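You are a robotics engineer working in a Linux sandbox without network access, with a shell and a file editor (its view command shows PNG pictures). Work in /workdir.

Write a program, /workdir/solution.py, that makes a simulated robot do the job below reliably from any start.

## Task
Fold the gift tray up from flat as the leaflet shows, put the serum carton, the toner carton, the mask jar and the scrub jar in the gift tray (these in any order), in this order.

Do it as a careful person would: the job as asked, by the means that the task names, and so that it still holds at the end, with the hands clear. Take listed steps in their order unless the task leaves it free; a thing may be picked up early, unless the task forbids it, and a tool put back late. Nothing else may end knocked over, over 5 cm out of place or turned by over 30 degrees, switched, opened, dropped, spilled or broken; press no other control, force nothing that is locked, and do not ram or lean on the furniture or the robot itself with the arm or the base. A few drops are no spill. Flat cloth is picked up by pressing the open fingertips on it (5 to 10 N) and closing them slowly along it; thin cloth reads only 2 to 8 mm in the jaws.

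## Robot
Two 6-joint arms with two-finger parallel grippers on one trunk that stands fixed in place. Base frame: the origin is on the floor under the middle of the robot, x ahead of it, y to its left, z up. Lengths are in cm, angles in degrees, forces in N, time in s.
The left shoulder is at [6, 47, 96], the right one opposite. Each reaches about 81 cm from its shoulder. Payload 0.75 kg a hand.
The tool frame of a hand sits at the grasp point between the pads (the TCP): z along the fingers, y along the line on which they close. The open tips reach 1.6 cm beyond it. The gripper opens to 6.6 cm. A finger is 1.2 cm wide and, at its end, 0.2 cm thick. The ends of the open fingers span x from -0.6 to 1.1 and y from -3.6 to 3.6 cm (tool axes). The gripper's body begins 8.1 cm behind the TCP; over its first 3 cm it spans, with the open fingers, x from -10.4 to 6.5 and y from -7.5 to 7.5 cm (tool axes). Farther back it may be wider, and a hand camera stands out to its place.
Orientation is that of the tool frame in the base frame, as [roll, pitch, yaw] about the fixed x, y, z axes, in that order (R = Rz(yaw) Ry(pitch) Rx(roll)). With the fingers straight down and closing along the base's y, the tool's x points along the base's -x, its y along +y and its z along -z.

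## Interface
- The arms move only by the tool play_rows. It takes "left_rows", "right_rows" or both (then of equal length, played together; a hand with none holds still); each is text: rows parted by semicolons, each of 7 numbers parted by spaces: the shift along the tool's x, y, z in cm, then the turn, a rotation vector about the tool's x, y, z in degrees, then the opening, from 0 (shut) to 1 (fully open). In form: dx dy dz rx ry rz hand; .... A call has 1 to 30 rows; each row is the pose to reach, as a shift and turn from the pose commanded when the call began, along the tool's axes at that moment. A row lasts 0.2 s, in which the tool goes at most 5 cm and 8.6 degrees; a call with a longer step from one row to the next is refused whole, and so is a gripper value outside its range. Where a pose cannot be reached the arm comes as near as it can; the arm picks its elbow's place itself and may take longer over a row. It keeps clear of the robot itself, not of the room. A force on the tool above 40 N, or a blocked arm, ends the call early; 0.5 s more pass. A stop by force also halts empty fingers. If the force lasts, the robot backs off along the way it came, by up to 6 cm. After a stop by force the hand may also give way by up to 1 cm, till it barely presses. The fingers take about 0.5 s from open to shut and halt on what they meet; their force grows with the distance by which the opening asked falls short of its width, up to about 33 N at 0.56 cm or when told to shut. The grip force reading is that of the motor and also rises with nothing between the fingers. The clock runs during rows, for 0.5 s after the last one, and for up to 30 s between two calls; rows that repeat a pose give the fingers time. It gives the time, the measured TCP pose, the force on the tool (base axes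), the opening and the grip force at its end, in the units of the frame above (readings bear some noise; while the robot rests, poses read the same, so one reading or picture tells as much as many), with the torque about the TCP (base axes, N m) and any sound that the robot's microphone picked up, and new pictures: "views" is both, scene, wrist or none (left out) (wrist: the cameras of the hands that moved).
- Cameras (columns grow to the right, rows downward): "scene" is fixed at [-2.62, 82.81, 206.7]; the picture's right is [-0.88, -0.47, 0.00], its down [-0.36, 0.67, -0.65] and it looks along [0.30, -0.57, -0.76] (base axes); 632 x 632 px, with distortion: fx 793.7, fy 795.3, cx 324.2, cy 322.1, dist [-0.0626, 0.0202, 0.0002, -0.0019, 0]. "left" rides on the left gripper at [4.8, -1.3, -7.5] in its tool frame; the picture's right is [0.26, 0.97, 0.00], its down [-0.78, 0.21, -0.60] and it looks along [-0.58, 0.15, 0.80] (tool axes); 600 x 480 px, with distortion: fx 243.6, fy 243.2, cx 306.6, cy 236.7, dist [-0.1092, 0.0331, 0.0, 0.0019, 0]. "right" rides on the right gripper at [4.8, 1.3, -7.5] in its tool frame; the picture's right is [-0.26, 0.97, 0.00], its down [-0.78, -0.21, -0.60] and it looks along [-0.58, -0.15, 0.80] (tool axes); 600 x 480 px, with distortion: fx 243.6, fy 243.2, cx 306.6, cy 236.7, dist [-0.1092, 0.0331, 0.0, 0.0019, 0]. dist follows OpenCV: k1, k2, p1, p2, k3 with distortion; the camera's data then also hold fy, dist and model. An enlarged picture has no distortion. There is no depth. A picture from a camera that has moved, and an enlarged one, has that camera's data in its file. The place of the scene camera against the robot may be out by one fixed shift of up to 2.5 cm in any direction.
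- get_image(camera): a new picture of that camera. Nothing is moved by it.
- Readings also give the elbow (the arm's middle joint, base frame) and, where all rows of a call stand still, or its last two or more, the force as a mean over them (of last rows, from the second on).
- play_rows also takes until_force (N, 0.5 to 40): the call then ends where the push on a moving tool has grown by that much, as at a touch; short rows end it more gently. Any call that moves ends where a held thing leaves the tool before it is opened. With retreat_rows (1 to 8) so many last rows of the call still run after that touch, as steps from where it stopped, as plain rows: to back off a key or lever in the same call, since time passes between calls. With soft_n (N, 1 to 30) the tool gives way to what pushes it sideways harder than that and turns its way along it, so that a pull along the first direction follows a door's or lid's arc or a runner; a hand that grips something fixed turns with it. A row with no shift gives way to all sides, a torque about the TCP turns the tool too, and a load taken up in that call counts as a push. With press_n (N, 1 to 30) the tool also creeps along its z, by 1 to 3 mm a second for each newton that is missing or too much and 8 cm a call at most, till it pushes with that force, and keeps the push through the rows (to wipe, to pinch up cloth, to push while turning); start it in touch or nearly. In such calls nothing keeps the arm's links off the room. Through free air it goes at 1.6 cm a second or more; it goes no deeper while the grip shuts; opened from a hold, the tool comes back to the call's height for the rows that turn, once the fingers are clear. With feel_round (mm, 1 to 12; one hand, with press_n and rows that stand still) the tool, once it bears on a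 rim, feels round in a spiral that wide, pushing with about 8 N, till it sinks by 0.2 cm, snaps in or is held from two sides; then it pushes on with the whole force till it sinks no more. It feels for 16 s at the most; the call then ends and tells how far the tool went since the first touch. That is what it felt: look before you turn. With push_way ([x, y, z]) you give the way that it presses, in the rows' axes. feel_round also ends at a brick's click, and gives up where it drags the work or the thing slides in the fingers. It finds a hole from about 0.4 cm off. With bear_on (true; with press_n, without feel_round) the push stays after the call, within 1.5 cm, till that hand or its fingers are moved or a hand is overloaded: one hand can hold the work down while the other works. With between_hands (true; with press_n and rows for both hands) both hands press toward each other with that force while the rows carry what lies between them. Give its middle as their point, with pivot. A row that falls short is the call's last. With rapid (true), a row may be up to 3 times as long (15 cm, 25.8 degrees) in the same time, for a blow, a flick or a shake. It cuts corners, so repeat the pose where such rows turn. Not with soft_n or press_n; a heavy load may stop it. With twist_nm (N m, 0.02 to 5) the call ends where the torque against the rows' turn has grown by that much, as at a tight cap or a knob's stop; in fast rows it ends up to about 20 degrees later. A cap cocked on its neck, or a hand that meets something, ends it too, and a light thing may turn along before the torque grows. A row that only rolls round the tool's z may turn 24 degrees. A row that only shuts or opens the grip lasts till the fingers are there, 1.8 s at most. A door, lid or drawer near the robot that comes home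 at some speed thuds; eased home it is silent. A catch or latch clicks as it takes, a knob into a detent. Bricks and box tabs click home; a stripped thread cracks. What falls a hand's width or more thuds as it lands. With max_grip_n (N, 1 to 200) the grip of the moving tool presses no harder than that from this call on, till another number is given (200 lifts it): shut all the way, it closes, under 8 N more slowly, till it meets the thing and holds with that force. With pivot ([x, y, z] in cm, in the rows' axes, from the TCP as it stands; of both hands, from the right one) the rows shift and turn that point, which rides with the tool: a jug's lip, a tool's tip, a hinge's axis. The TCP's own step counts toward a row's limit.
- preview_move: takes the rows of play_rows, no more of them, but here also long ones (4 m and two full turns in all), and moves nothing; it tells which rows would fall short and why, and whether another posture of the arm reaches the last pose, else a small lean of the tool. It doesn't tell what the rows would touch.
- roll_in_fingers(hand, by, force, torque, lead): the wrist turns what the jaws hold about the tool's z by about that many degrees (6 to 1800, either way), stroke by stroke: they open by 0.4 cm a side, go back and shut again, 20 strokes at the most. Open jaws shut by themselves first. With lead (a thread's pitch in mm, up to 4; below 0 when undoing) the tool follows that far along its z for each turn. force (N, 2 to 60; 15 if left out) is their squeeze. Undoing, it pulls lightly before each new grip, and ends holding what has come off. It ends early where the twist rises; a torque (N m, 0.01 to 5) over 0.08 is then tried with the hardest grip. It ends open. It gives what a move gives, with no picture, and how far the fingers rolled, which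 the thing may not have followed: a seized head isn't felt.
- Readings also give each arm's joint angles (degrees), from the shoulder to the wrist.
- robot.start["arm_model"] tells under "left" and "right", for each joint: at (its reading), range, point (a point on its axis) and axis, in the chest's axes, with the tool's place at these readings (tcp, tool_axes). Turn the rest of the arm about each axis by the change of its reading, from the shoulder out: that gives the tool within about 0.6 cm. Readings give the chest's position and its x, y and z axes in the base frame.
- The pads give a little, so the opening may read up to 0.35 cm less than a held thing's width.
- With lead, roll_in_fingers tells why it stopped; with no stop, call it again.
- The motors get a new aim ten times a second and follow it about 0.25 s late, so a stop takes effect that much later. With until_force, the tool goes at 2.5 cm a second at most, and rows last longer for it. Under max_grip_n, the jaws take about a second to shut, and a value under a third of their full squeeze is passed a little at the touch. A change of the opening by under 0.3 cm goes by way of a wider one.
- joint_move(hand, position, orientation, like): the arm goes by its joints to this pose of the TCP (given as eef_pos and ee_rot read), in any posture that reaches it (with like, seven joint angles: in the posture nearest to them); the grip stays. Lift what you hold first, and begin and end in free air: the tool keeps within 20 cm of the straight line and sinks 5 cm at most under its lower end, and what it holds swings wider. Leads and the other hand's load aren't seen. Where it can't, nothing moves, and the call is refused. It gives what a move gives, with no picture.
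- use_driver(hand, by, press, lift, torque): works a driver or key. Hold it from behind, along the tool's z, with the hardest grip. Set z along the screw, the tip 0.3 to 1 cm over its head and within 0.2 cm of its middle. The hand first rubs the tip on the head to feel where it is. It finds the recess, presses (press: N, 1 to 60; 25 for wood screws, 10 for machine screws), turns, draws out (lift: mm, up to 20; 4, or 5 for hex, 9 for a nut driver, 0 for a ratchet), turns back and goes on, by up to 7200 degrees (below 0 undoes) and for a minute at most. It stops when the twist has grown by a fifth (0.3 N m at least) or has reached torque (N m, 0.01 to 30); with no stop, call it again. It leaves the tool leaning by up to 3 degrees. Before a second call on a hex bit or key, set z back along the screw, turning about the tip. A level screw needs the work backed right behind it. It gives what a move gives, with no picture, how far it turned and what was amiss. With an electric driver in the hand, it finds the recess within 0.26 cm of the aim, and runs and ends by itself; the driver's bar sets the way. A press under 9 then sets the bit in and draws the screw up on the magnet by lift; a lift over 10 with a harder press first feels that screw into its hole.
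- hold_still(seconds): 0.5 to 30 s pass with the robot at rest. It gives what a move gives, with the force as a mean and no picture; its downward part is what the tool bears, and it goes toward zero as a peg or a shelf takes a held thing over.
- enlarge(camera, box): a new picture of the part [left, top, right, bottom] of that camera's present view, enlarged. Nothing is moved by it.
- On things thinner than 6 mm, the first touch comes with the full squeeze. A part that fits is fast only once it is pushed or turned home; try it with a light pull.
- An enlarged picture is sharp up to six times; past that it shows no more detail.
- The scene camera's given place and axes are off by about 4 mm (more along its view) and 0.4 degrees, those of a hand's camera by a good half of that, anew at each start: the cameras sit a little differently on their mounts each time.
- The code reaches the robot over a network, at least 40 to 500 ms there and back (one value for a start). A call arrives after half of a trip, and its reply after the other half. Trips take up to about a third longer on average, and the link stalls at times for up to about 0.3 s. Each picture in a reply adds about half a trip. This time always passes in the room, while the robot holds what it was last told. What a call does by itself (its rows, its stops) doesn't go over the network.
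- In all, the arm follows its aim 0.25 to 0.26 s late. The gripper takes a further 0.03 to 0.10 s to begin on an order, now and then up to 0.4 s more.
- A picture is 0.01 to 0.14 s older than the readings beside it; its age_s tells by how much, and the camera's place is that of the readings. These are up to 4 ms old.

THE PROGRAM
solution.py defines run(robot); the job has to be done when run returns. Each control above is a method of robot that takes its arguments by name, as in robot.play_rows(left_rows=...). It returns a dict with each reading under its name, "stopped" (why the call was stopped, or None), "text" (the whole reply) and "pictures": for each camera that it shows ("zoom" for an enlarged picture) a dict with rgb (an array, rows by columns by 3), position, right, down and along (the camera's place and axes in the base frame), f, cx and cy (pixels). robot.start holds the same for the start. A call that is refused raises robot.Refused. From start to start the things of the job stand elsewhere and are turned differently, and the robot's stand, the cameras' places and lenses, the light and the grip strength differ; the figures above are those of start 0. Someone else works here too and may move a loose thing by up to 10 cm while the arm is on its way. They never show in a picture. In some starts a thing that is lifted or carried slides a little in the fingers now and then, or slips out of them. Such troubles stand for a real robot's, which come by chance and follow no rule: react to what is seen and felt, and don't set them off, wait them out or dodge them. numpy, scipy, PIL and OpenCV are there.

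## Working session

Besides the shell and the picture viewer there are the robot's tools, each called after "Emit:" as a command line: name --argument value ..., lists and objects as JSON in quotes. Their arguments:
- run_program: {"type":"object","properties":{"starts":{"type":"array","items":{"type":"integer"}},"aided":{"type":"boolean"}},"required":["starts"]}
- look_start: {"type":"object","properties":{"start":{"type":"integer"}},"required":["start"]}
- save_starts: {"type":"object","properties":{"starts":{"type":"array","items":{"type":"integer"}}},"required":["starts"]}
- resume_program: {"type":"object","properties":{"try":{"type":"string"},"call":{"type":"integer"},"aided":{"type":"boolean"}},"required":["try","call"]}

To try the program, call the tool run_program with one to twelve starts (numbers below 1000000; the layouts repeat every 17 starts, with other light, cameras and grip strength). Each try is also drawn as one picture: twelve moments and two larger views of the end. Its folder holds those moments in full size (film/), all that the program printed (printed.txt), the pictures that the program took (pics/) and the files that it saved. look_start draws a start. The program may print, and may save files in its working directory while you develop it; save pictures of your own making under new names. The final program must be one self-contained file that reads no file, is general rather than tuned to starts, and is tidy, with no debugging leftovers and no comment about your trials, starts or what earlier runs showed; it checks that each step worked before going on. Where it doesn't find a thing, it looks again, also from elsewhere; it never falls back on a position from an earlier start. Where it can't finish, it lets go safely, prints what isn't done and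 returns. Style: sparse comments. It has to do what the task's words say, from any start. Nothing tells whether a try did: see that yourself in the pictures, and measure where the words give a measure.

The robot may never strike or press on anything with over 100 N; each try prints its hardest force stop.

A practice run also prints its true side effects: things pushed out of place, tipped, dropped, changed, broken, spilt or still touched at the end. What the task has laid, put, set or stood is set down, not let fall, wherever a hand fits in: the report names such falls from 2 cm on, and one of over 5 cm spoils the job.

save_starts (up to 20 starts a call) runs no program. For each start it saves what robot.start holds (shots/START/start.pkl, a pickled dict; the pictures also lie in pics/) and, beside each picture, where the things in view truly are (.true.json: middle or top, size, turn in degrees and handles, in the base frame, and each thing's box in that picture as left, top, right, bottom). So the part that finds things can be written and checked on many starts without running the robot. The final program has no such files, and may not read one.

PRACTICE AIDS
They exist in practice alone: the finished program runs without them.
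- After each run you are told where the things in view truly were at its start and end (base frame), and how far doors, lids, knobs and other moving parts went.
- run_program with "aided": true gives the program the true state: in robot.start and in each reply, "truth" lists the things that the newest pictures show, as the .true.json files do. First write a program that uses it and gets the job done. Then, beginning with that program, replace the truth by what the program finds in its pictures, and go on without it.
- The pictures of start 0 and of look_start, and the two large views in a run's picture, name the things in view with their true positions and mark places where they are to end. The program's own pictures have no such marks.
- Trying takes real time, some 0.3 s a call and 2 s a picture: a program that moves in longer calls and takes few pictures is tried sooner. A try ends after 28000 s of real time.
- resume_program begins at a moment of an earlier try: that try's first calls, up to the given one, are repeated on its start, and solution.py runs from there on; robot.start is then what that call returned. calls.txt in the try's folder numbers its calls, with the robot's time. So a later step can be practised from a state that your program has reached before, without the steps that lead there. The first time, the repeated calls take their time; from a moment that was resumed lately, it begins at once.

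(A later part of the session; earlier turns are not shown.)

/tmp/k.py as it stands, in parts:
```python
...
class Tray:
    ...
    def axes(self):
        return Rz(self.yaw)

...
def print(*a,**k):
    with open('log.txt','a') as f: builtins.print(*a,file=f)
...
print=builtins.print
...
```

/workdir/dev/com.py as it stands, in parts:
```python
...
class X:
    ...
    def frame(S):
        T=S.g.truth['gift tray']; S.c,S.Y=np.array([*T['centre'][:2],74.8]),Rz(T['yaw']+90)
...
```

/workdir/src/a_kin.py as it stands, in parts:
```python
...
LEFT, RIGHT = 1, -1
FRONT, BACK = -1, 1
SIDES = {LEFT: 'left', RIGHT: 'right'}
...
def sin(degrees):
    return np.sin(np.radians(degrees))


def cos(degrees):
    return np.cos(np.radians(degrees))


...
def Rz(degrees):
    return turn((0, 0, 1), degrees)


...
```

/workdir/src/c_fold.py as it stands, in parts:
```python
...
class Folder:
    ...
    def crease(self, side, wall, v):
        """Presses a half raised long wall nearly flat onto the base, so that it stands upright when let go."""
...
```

View /tmp/m.png

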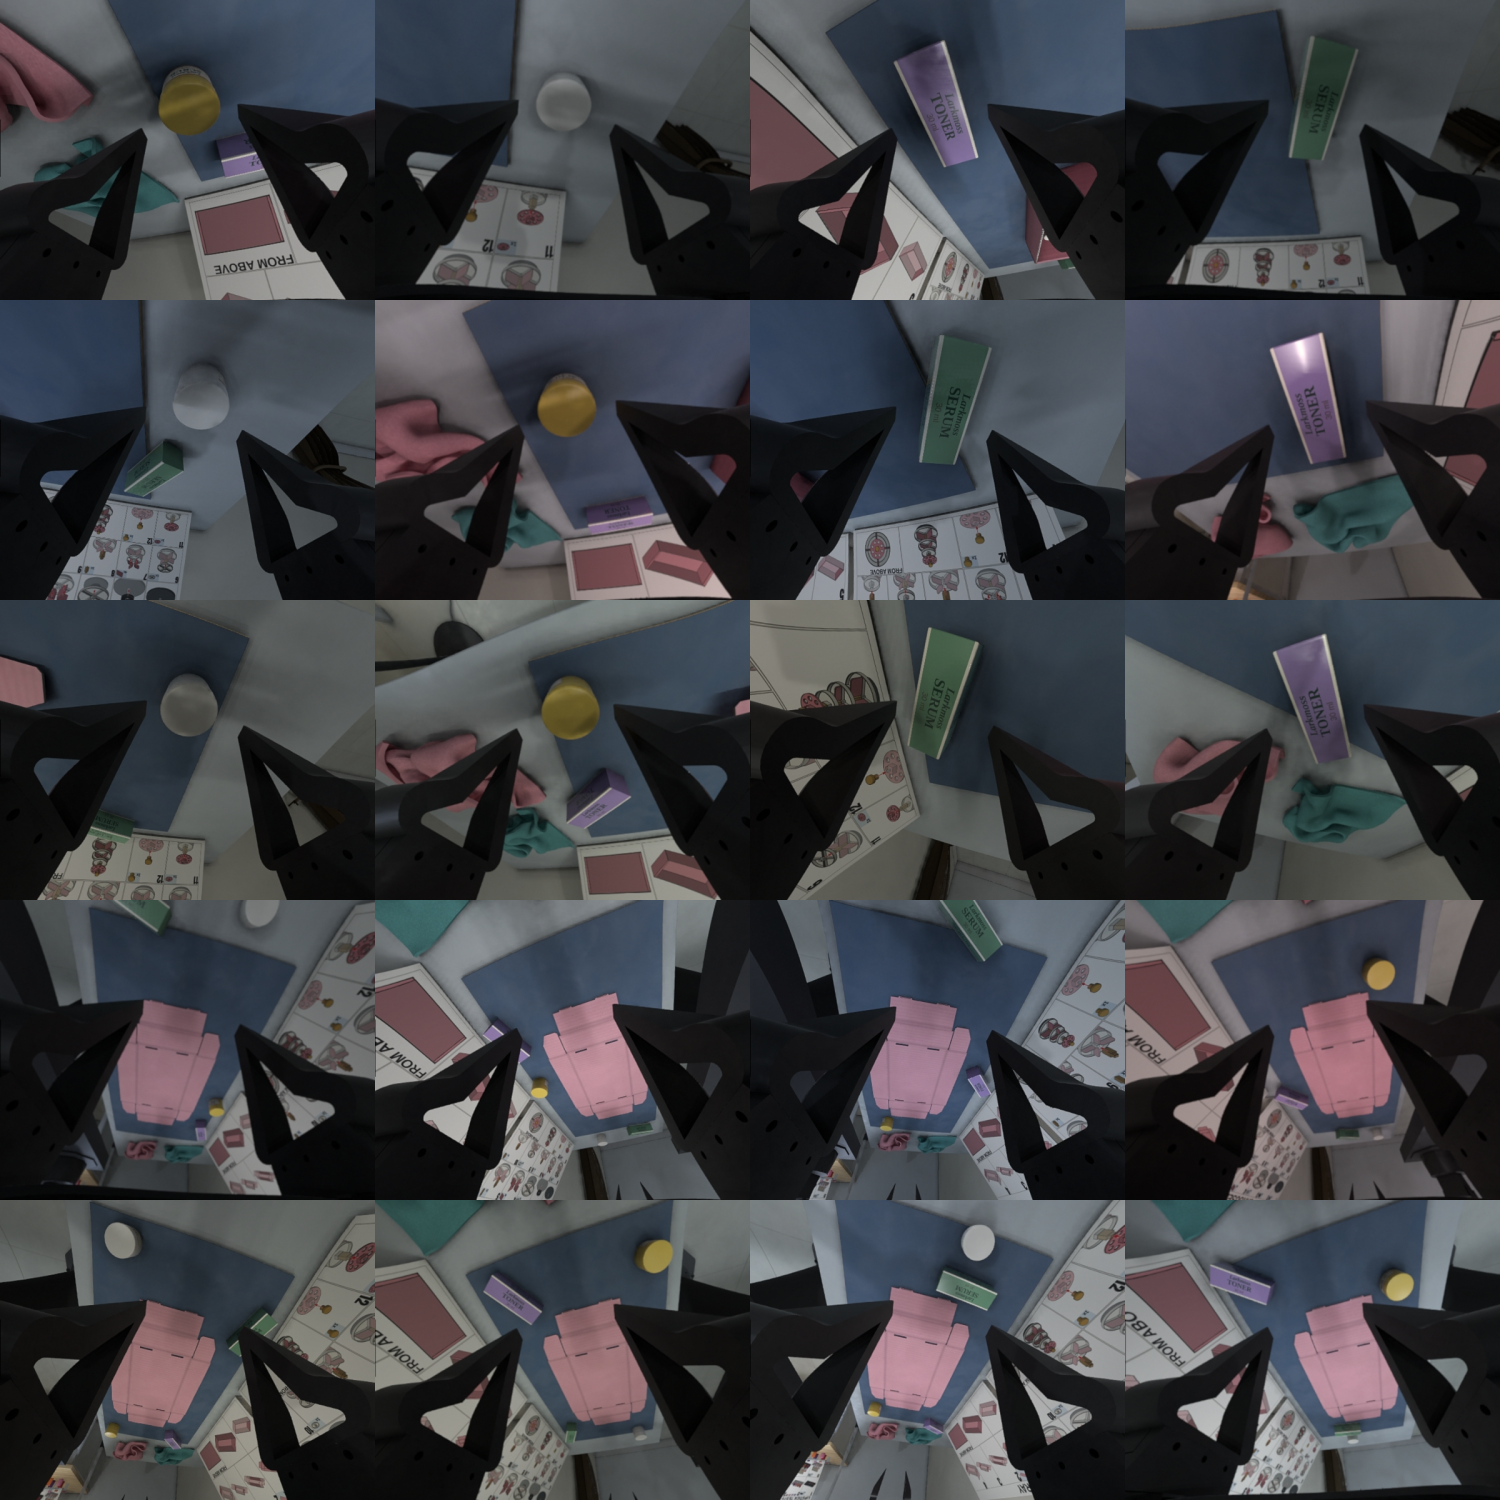

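```bash
cd /workdir; cat > src/b_model.py <<'E'

# ---------------------------------------------------------------- the things

HALF_WIDTH, HALF_LENGTH, WALL, CARD = 7.15, 12.55, 5.0, 0.3
WALLS = [('wall', wall) for wall in (FRONT, BACK)]
EARS = [('ear', side, wall) for side in (RIGHT, LEFT) for wall in (FRONT, BACK)]
FLAPS = {side: [(part, side) for part in ('outer', 'top', 'inner')] for side in (RIGHT, LEFT)}
HINGES = WALLS + EARS + FLAPS[RIGHT] + FLAPS[LEFT]


def strip(length, near, far, start=0):
    return np.array([(start, -near), (length, -far), (length, far), (start, near)])


TAB = np.array([(4.82, 2.4), (5.12, 2.6), (5.12, 4.95), (4.82, 5.15)])
PANELS = {'base': strip(HALF_WIDTH, HALF_LENGTH, HALF_LENGTH, -HALF_WIDTH), 'wall': strip(WALL, 12.3, 12.3),
          'ear': np.array([(0, 0.27), (6.2, 0.27), (6.6, 0.7), (6.6, 3.22), (4.15, 4.52), (0, 4.78)]),
          'outer': strip(5.15, 7.23, 7.23), 'top': strip(0.63, 6.83, 6.83),
          'inner': np.vstack([(0, -6.82), (4.82, -6.55), TAB[::-1] * [1, -1], TAB, (4.82, 6.55), (0, 6.82)])}
SHAPES = [PANELS['base']] + [PANELS[hinge[0]] for hinge in HINGES]


class Tray:
    """The card: the place of its base on the board and the angle of each crease."""

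    def __init__(self, origin, yaw, angle=None):
        self.origin, self.yaw, self.angle = np.array(origin, float), yaw, dict(angle or dict.fromkeys(HINGES, 0))
        self.axes = Rz(yaw)

    def vector(self):
        return np.array([*self.origin, self.yaw, *(self.angle[hinge] for hinge in HINGES)], float)

    @staticmethod
    def of(vector):
        return Tray(vector[:3], vector[3], zip(HINGES, vector[4:]))

    def bent(self, angle):
        return Tray(self.origin, self.yaw, {**self.angle, **angle})

    def frames(self):
        """For each panel its origin, the direction away from its crease and the direction along it."""
        u, v, z = self.axes.T
        middle = self.origin + z * CARD / 2
        frames = {'base': (middle, u, v)}
        for wall in FRONT, BACK:
            a, foot = self.angle['wall', wall], middle + wall * HALF_WIDTH * u
            up, inward = wall * cos(a) * u + sin(a) * z, cos(a) * z - wall * sin(a) * u
            frames['wall', wall] = foot, up, v
            for side in SIDES:
                a = self.angle['ear', side, wall]
                frames['ear', side, wall] = foot + side * 12.3 * v, side * cos(a) * v + sin(a) * inward, up
        for side in SIDES:
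            a, foot = 0, middle + side * HALF_LENGTH * v
            for hinge in FLAPS[side]:
                a += self.angle[hinge]
                frames[hinge] = foot, side * cos(a) * v + sin(a) * z, u
                foot = foot + PANELS[hinge[0]][1, 0] * frames[hinge][1]
        return np.array([frames[key] for key in ['base'] + HINGES])

    def place(self, panels, spots):
        """Spots on panels, given by their numbers, in the base frame."""
        frames = self.frames()[panels]
        return frames[..., 0, :] + spots[:, :1] * frames[..., 1, :] + spots[:, 1:] * frames[..., 2, :]

    def flap_edge(self, side):
        angles = np.cumsum([self.angle[hinge] for hinge in FLAPS[side]])
        lengths = np.array([5.15, 0.63, 4.82])
        return HALF_LENGTH + lengths @ cos(angles), CARD / 2 + lengths @ sin(angles)

    def walls(self):
        boxes = [((sign * HALF_WIDTH, 0, 2.6), (0.4, 25, 5.2)) for sign in (-1, 1)]
        boxes += [((0, sign * 12.2, 2.7), (14.4, 1, 5.4)) for sign in (-1, 1)]
        return [Thing('wall', size, self.origin + self.axes @ centre, self.yaw) for centre, size in boxes]


class Thing:
    """A carton, a jar or a wall, as a box or an upright cylinder."""

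    def __init__(self, name, size, centre=None, yaw=0):
        self.name, self.size, self.centre, self.yaw = name, np.array(size, float), centre, yaw
        self.round = 'jar' in name
        self.packed = False

    def moved(self, centre, yaw):
        return Thing(self.name, self.size, centre, yaw)

    def distance(self, points):
        local = np.abs((points - self.centre) @ Rz(self.yaw))
        if self.round:
            local = np.c_[np.hypot(local[:, 0], local[:, 1]), np.zeros(len(local)), local[:, 2]]
        beyond = local - self.size / 2
        return np.linalg.norm(np.maximum(beyond, 0), axis=1) + np.minimum(beyond.max(axis=1), 0)

    def outline(self):
        if self.round:
            flat = [(cos(a), sin(a), 0) for a in range(0, 360, 30)]
        else:
            flat = [(x, y, 0) for x in np.linspace(-1, 1, 7) for y in (-1, 1)]
        return self.centre + (flat * self.size / 2) @ Rz(self.yaw).T
E
cat > /tmp/wb.py <<'E'
import pickle,glob,numpy as np,cv2
# colour clusters of first-look pictures
for f in sorted(glob.glob('/workdir/runs/0[56][369]*/g00.pkl')):
    d=pickle.load(open(f,'rb')); s=f.split('/')[-2]
    for k,p in d['pics'].items():
        im=cv2.GaussianBlur(p['rgb'].astype(np.float32),(0,0),1)+4
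        a=np.log(im[...,0]/im[...,1]); b=np.log(im[...,2]/im[...,1]); L=im.mean(2)
        m=L>30
        H=cv2.GaussianBlur(np.histogram2d(a[m],b[m],bins=80,range=[[-.8,.8],[-.8,.8]])[0],(0,0),1.5)
        i,j=np.mgrid[0:56,6:80]; sc=np.sqrt(H[i,j]*H[i+24,j-6]); q=np.unravel_index(sc.argmax(),sc.shape); a0=-.79+.02*i[q]; b0=-.79+.02*j[q]
        mb=m&(np.hypot(a-a0,b-b0)<.1); mp=m&(np.hypot(a-a0-.48,b-b0+.12)<.1)
        s+=f" | {np.median(a[mb]):.2f} {np.median(b[mb]):.2f} L{np.median(L[mb]):.0f} {np.median(a[mp])-np.median(a[mb]):.2f} {np.median(b[mp])-np.median(b[mb]):.2f} {np.median(L[mp])/np.median(L[mb]):.1f}"
    print(s)
E
python3 /tmp/wb.py
```

```text
056_start12 | -0.19 0.21 L74 0.48 -0.13 1.9 | -0.14 0.18 L72 0.48 -0.12 1.7 | -0.13 0.17 L84 0.48 -0.12 1.6
056_start2 | -0.18 0.23 L92 0.47 -0.13 1.9 | -0.19 0.23 L101 0.47 -0.13 1.6 | -0.22 0.25 L87 0.48 -0.13 1.5
056_start7 | -0.13 0.14 L68 0.48 -0.13 1.9 | -0.18 0.18 L67 0.49 -0.12 1.7 | -0.14 0.14 L82 0.48 -0.12 1.7
056_start9 | -0.21 0.24 L74 0.49 -0.12 1.9 | -0.19 0.23 L75 0.49 -0.12 1.7 | -0.20 0.24 L89 0.48 -0.12 1.6
059_start0 | -0.22 0.24 L78 0.49 -0.13 1.8 | -0.20 0.22 L78 0.48 -0.13 1.6 | -0.21 0.23 L72 0.49 -0.13 1.6
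059_start13 | -0.22 0.25 L85 0.49 -0.12 1.7 | -0.23 0.27 L82 0.49 -0.12 1.7 | -0.09 0.21 L83 0.48 -0.12 1.6
059_start3 | -0.13 0.12 L68 0.49 -0.12 2.0 | -0.18 0.15 L53 0.50 -0.13 1.8 | -0.19 0.16 L74 0.49 -0.12 1.6
059_start4 | -0.14 0.17 L90 0.47 -0.12 1.8 | -0.14 0.18 L66 0.49 -0.13 1.7 | -0.15 0.16 L89 0.48 -0.12 1.6
059_start6 | -0.22 0.24 L83 0.48 -0.13 1.8 | -0.22 0.23 L97 0.47 -0.13 1.6 | -0.44 0.35 L101 0.49 -0.13 1.5
059_start9 | -0.21 0.24 L74 0.49 -0.12 1.9 | -0.19 0.23 L75 0.49 -0.12 1.7 | -0.20 0.24 L89 0.48 -0.12 1.6
063_start0 | -0.22 0.24 L78 0.49 -0.13 1.8 | -0.20 0.22 L78 0.48 -0.13 1.6 | -0.21 0.23 L72 0.49 -0.13 1.7
063_start10 | -0.19 0.22 L73 0.48 -0.13 1.8 | -0.20 0.22 L72 0.49 -0.13 1.7 | -0.18 0.21 L83 0.48 -0.12 1.6
063_start13 | -0.22 0.25 L85 0.49 -0.12 1.7 | -0.23 0.27 L82 0.49 -0.12 1.7 | -0.09 0.21 L83 0.48 -0.12 1.6
063_start15 | -0.23 0.18 L83 0.48 -0.12 1.7 | -0.16 0.16 L72 0.49 -0.12 1.7 | -0.21 0.20 L80 0.49 -0.12 1.6
063_start3 | -0.13 0.12 L68 0.49 -0.12 2.0 | -0.18 0.15 L53 0.50 -0.13 1.8 | -0.19 0.16 L74 0.49 -0.12 1.6
063_start4 | -0.14 0.17 L90 0.47 -0.12 1.8 | -0.14 0.18 L66 0.49 -0.13 1.7 | -0.15 0.16 L89 0.48 -0.12 1.6
```

```bash
cd /workdir; ls; ls src dev; cat mk2; wc -l src/*; cat src/a_kin.py
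```

```text
dev
kk
mk
mk2
mont
pics
pr
runs
seg
shots
solution.py
src
start0
dev:
aid.py
arm.py
com.py
e1.py
e10.py
e11.py
e12.py
e13.py
e14.py
e15.py
e16.py
e17.py
e18.py
e19.py
e2.py
e20.py
e21.py
e22.py
e23.py
e24.py
e25.py
e26.py
e27.py
e28.py
e29.py
e3.py
e30.py
e31.py
e32.py
e33.py
e34.py
e35.py
e36.py
e37.py
e4.py
e5.py
e6.py
e7.py
e8.py
e9.py
fake.py
fold.py
k1.py
k2.py
k3.py
kin.py
lib0.py
res16.py
res7.py
rig.py

src:
a_kin.py
b_model.py
c_fold.py
d_pack.py
#!/bin/bash
cd /workdir; cat src/a_kin.py src/b_model.py src/c_fold.py src/d_pack.py dev/res${RES:-16}.py dev/aid.py "$@" > solution.py
  267 src/a_kin.py
   99 src/b_model.py
  337 src/c_fold.py
  148 src/d_pack.py
  851 total
"""Folds the gift tray up from its flat blank and packs the two cartons and the two jars into it."""
import re

import cv2
import numpy as np
from scipy.spatial.transform import Rotation as Rot

LEFT, RIGHT = 1, -1
FRONT, BACK = -1, 1
SIDES = {LEFT: 'left', RIGHT: 'right'}
JOINTS = [0, 1, 3, 4, 5, 6]
STIFFNESS = np.array([70, 265, 227, 10, 37, 10.0])  # N m per radian
OPEN = 6.6
DOWN = np.diag([-1.0, 1.0, -1.0])
UP = np.array([0, 0, 1.0])


class Trouble(Exception):
    """A move could not be made as planned; the step may be tried again."""


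class GiveUp(Exception):
    """The job cannot be finished."""


def sin(degrees):
    return np.sin(np.radians(degrees))


def cos(degrees):
    return np.cos(np.radians(degrees))


def turn(axis, degrees):
    x, y, z = axis
    K = np.array([[0, -z, y], [z, 0, -x], [-y, x, 0]])
    return np.eye(3) + sin(degrees) * K + (1 - cos(degrees)) * K @ K


def Rx(degrees):
    return turn((1, 0, 0), degrees)


def Ry(degrees):
    return turn((0, 1, 0), degrees)


def Rz(degrees):
    return turn((0, 0, 1), degrees)


def rotvec(R):
    return np.degrees(cv2.Rodrigues(R)[0].ravel())


def rotation(vector):
    return cv2.Rodrigues(np.radians(np.asarray(vector, float)))[0]


# ---------------------------------------------------------------- arms

class Arm:
    def __init__(self, model, chest):
        self.at = np.array(model['at'])[JOINTS]
        self.range = np.array(model['range'])[JOINTS]
        self.axis = np.array(model['axis'])[JOINTS]
        self.axis /= np.linalg.norm(self.axis, axis=1)[:, None]
        self.point = np.array(model['point'])[JOINTS] + chest
        self.tcp = np.array(model['tcp']) + chest
        self.tool = Rot.from_matrix(np.array(model['tool_axes']).T).as_matrix()

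    def chain(self, q):
        R, t, axes, points = np.eye(3), np.zeros(3), [], []
        for axis, point, change in zip(self.axis, self.point, q - self.at):
            axis, point = R @ axis, R @ point + t
            axes.append(axis)
            points.append(point)
            Q = rotation(axis * change)
            R, t = Q @ R, Q @ (t - point) + point
        return R @ self.tcp + t, R @ self.tool, np.array(axes), np.array(points)

    def pose(self, q):
        return self.chain(q)[:2]

    def spans(self, way):
        """Whether the wrist is within reach and the hand clear of the robot's stand."""
        return np.linalg.norm(way.p - 20 * way.R[:, 2] - self.point[1]) < 59.3 and min(way.p[0], way.p[0] - 15 * way.R[0, 2]) > 24

    def solve(self, p, R, q):
        """Joint angles for a pose, near q; None where they are out of range or the wrist is nearly straight."""
        for _ in range(40):
            x, M, axes, points = self.chain(q)
            error = np.r_[p - x, 20 * np.radians(rotvec(R @ M.T))]
            if np.abs(error).max() < 0.003:
                inside = (q > self.range[:, 0] + 2).all() and (q < self.range[:, 1] - 2).all()
                return q if inside and q[4] > 8 else None
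            J = np.vstack([np.cross(axes, x - points).T, 20 * axes.T])
            step = np.degrees(np.linalg.solve(J.T @ J + 0.05 * np.eye(6), J.T @ error))
            q = q + step * min(1, 25 / np.abs(step).max())
        return None

    def aim(self, q, way, wrench):
        """The pose to command so that the soft joints, moving this way under this load, come to q."""
        x, _, axes, points = self.chain(q)
        lever = np.einsum('ij,ij->i', np.cross(x - points, -UP), axes) / 50
        load = 0.35 * lever[1] + 0.65 * np.cross(points[4] - points[1], -UP) @ axes[1] / 50
        sag = np.array([0, 0.1 - 1.28 * load, -0.5, 0.04 - 1.2 * lever[3], -1.2 * lever[4], 0])
        friction = np.array([0.22, 0.75 * load, 0.42, 0.12, 0.1, 0.22])
        torque = (np.cross(axes, x - points) @ wrench[:3] + axes @ wrench[3:]) / 100
        return self.pose(q + sag + friction * way + np.degrees(torque / STIFFNESS))


class Way:
    """A waypoint: the TCP's pose, the opening in cm, and a push to exert at a point beside the TCP."""

    def __init__(self, p, R, gap, push=(0, 0, 0), lever=(0, 0, 0), rows=1):
        self.p, self.R, self.gap, self.rows = np.array(p, float), R, gap, rows
        self.wrench = np.r_[push, np.cross(lever, push)]


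def tip_offset(R, finger, gap):
    """From the TCP to the lowest corner of a fingertip; finger is its side on the tool's y."""
    return R @ [0.25, finger * gap / 2, 1.6] - UP * (0.7 * abs(R[2, 0]) + 0.1 * abs(R[2, 1]))


def tip(point, R, gap=0, finger=0, push=(0, 0, 0), rows=1):
    offset = tip_offset(R, finger, gap)
    return Way(point - offset, R, gap, push, offset, rows)


BODY = np.vstack([np.reshape(np.meshgrid(*[np.linspace(a, b, int((b - a) / 1.8) + 2) for a, b in zip(low, high)]), (3, -1)).T
                  for low, high in (((-3, -7.5, -11), (3, 7.5, -8.1)), ((-10.6, -2.7, -15), (-3, 2.7, -8.1)),
                                    ((3, -2.2, -10), (6.6, 2.2, -6.6)), ((-3.5, -3.5, -22), (3.5, 3.5, -11)))])
FINGER = np.array([(x, y, 1.6 - back) for back in np.arange(0, 9.8, 0.8)
                   for x in (-0.6 - 0.3 * back, 0.25, 1.1 + 0.15 * back) for y in (0, 0.2 + 0.23 * back)])


def hand_points(p, R, gap):
    """Points on the surface of a hand: fingers, rail, cameras and motor."""
    finger = FINGER + [0, gap / 2, 0]
    return p + np.vstack([BODY, finger, finger * [1, -1, 1]]) @ R.T


class Hand:
    def __init__(self, side, start):
        self.name = SIDES[side]
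        self.arm = Arm(start['arm_model'][self.name], np.array(start['chest position']))
        self.offset = np.zeros(3)  # how far the readings lie from where the fingers are
        self.read(start)
        self.gap = min(OPEN, self.width)
        self.rest()

    def read(self, reply):
        self.p = np.array(reply[self.name + '_eef_pos'], float)
        self.R = Rot.from_euler('xyz', reply[self.name + '_ee_rot'], degrees=True).as_matrix()
        self.q = np.array(reply[self.name + '_joint angles'])[JOINTS]
        self.force = np.array(reply[self.name + '_contact_force'], float)
        self.width = reply[self.name + '_width']

    def rest(self, command=None):
        self.goal, self.way, self.wrench = self.q, np.zeros(6), np.zeros(6)
        self.command = command or self.arm.aim(self.q, self.way, self.wrench)

    def tip(self, finger=0):
        return self.p - self.offset + tip_offset(self.R, finger, self.width)

    def reaches(self, ways):
        q = self.arm.at
        for way in ways:
            q = self.arm.solve(way.p + self.offset, way.R, q)
            if q is None or q[4] < 13:
                return False
        return True

    def plan(self, ways, step):
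        """Joint angles, opening and wrench for each row on straight lines through the waypoints."""
        p, R = self.arm.pose(self.goal)
        q, gap, wrench, path = self.goal, self.gap, self.wrench, []
        for way in ways:
            end, spin = way.p + self.offset, rotvec(R.T @ way.R)
            rows = int(np.ceil(max(np.linalg.norm(end - p) / step, np.linalg.norm(spin) / 7, way.rows,
                                   np.linalg.norm((way.wrench - wrench)[:3]) / 5)))
            for f in np.arange(1, rows + 1) / rows:
                q = self.arm.solve(p + (end - p) * f, R @ rotation(spin * f), q)
                if q is None:
                    raise Trouble(f'the {self.name} hand cannot reach {np.round(way.p, 1)}')
                path.append((q, gap + (way.gap - gap) * f, wrench + (way.wrench - wrench) * f))
            p, R, gap, wrench = end, way.R, way.gap, way.wrench
        return path

    def commands(self, path):
        out = []
        for q, gap, self.wrench in path:
            self.way = np.clip(self.way + (q - self.goal) / 0.08, -1, 1)
            self.goal = q
            out.append((*self.arm.aim(q, self.way, self.wrench), gap))
        return out

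    def spaced(self, commands):
        """The commands with more put between those that lie farther apart than a row may go."""
        (p0, R0), out = self.command, []
        for p, R, gap in commands:
            spin = rotvec(R0.T @ R)
            parts = int(max(np.linalg.norm(p - p0) / 4.8, np.linalg.norm(spin) / 8.3)) + 1
            out += [(p0 + (p - p0) * f, R0 @ rotation(spin * f), gap) for f in np.arange(1, parts + 1) / parts]
            p0, R0 = p, R
        return out

    def rows(self, commands):
        p0, R0 = self.command
        rows = [[*(R0.T @ (p - p0)), *rotvec(R0.T @ R), np.clip(gap / OPEN, 0, 1)] for p, R, gap in commands]
        self.command, self.gap = commands[-1][:2], commands[-1][2]
        return ';'.join(' '.join(f'{x:.3f}' for x in row) for row in rows)


class Rig:
    def __init__(self, robot):
        self.robot = robot
        self.hands = {side: Hand(side, robot.start) for side in SIDES}
        self.adrift = False

    def call(self, control, **arguments):
        try:
            reply = getattr(self.robot, control)(**arguments)
        except self.robot.Refused as refusal:
            raise Trouble(str(refusal))
        if 'left_eef_pos' in reply:
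            for hand in self.hands.values():
                hand.read(reply)
        return reply

    def jump(self, side, way):
        hand = self.hands[side]
        q = hand.arm.solve(way.p, way.R, hand.arm.at)
        if q is None:
            raise Trouble(f'the {hand.name} hand cannot reach {np.round(way.p, 1)}')
        self.call('joint_move', hand=hand.name, position=way.p.tolist(), like=np.insert(q, 2, 0).tolist(),
                  orientation=Rot.from_matrix(way.R).as_euler('xyz', degrees=True).tolist())
        hand.rest((way.p, way.R))

    def move(self, ways, step=3.5, carrying=False, **options):
        """Moves the hands, given as {side: waypoints}, together; returns the text of the replies."""
        paths = {self.hands[side]: self.hands[side].plan(some, step) for side, some in ways.items()}
        commands, text = {hand: hand.commands(path) for hand, path in paths.items()}, ''
        while any(commands.values()):
            commands = {hand: hand.spaced(some or [(*hand.command, hand.gap)]) for hand, some in commands.items()}
            count = min(30, max(map(len, commands.values())))
            rows = {hand.name + '_rows': hand.rows((some + some[-1:] * count)[:count]) for hand, some in commands.items()}
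            reply = self.call('play_rows', **rows, **options)
            text, stopped = text + reply['text'], reply['stopped']
            if stopped:
                self.adrift = True
                row = re.search(r'row (\d+)', stopped)
                if carrying or not row or 'left the tool' not in stopped:
                    for hand in self.hands.values():
                        hand.rest()
                    raise Trouble(stopped)
                # Card that springs out of the jaws ends the call and takes the push off both hands.
                count = int(row[1])
                for hand in self.hands.values():
                    some = commands.get(hand, [(*hand.command, hand.gap)])
                    commands[hand] = some + some[-1:] * max(0, count + 1 - len(some))
                    hand.command = hand.arm.aim(hand.q, np.zeros(6), np.zeros(6))
            commands = {hand: some[count:] for hand, some in commands.items()}
        return text
```

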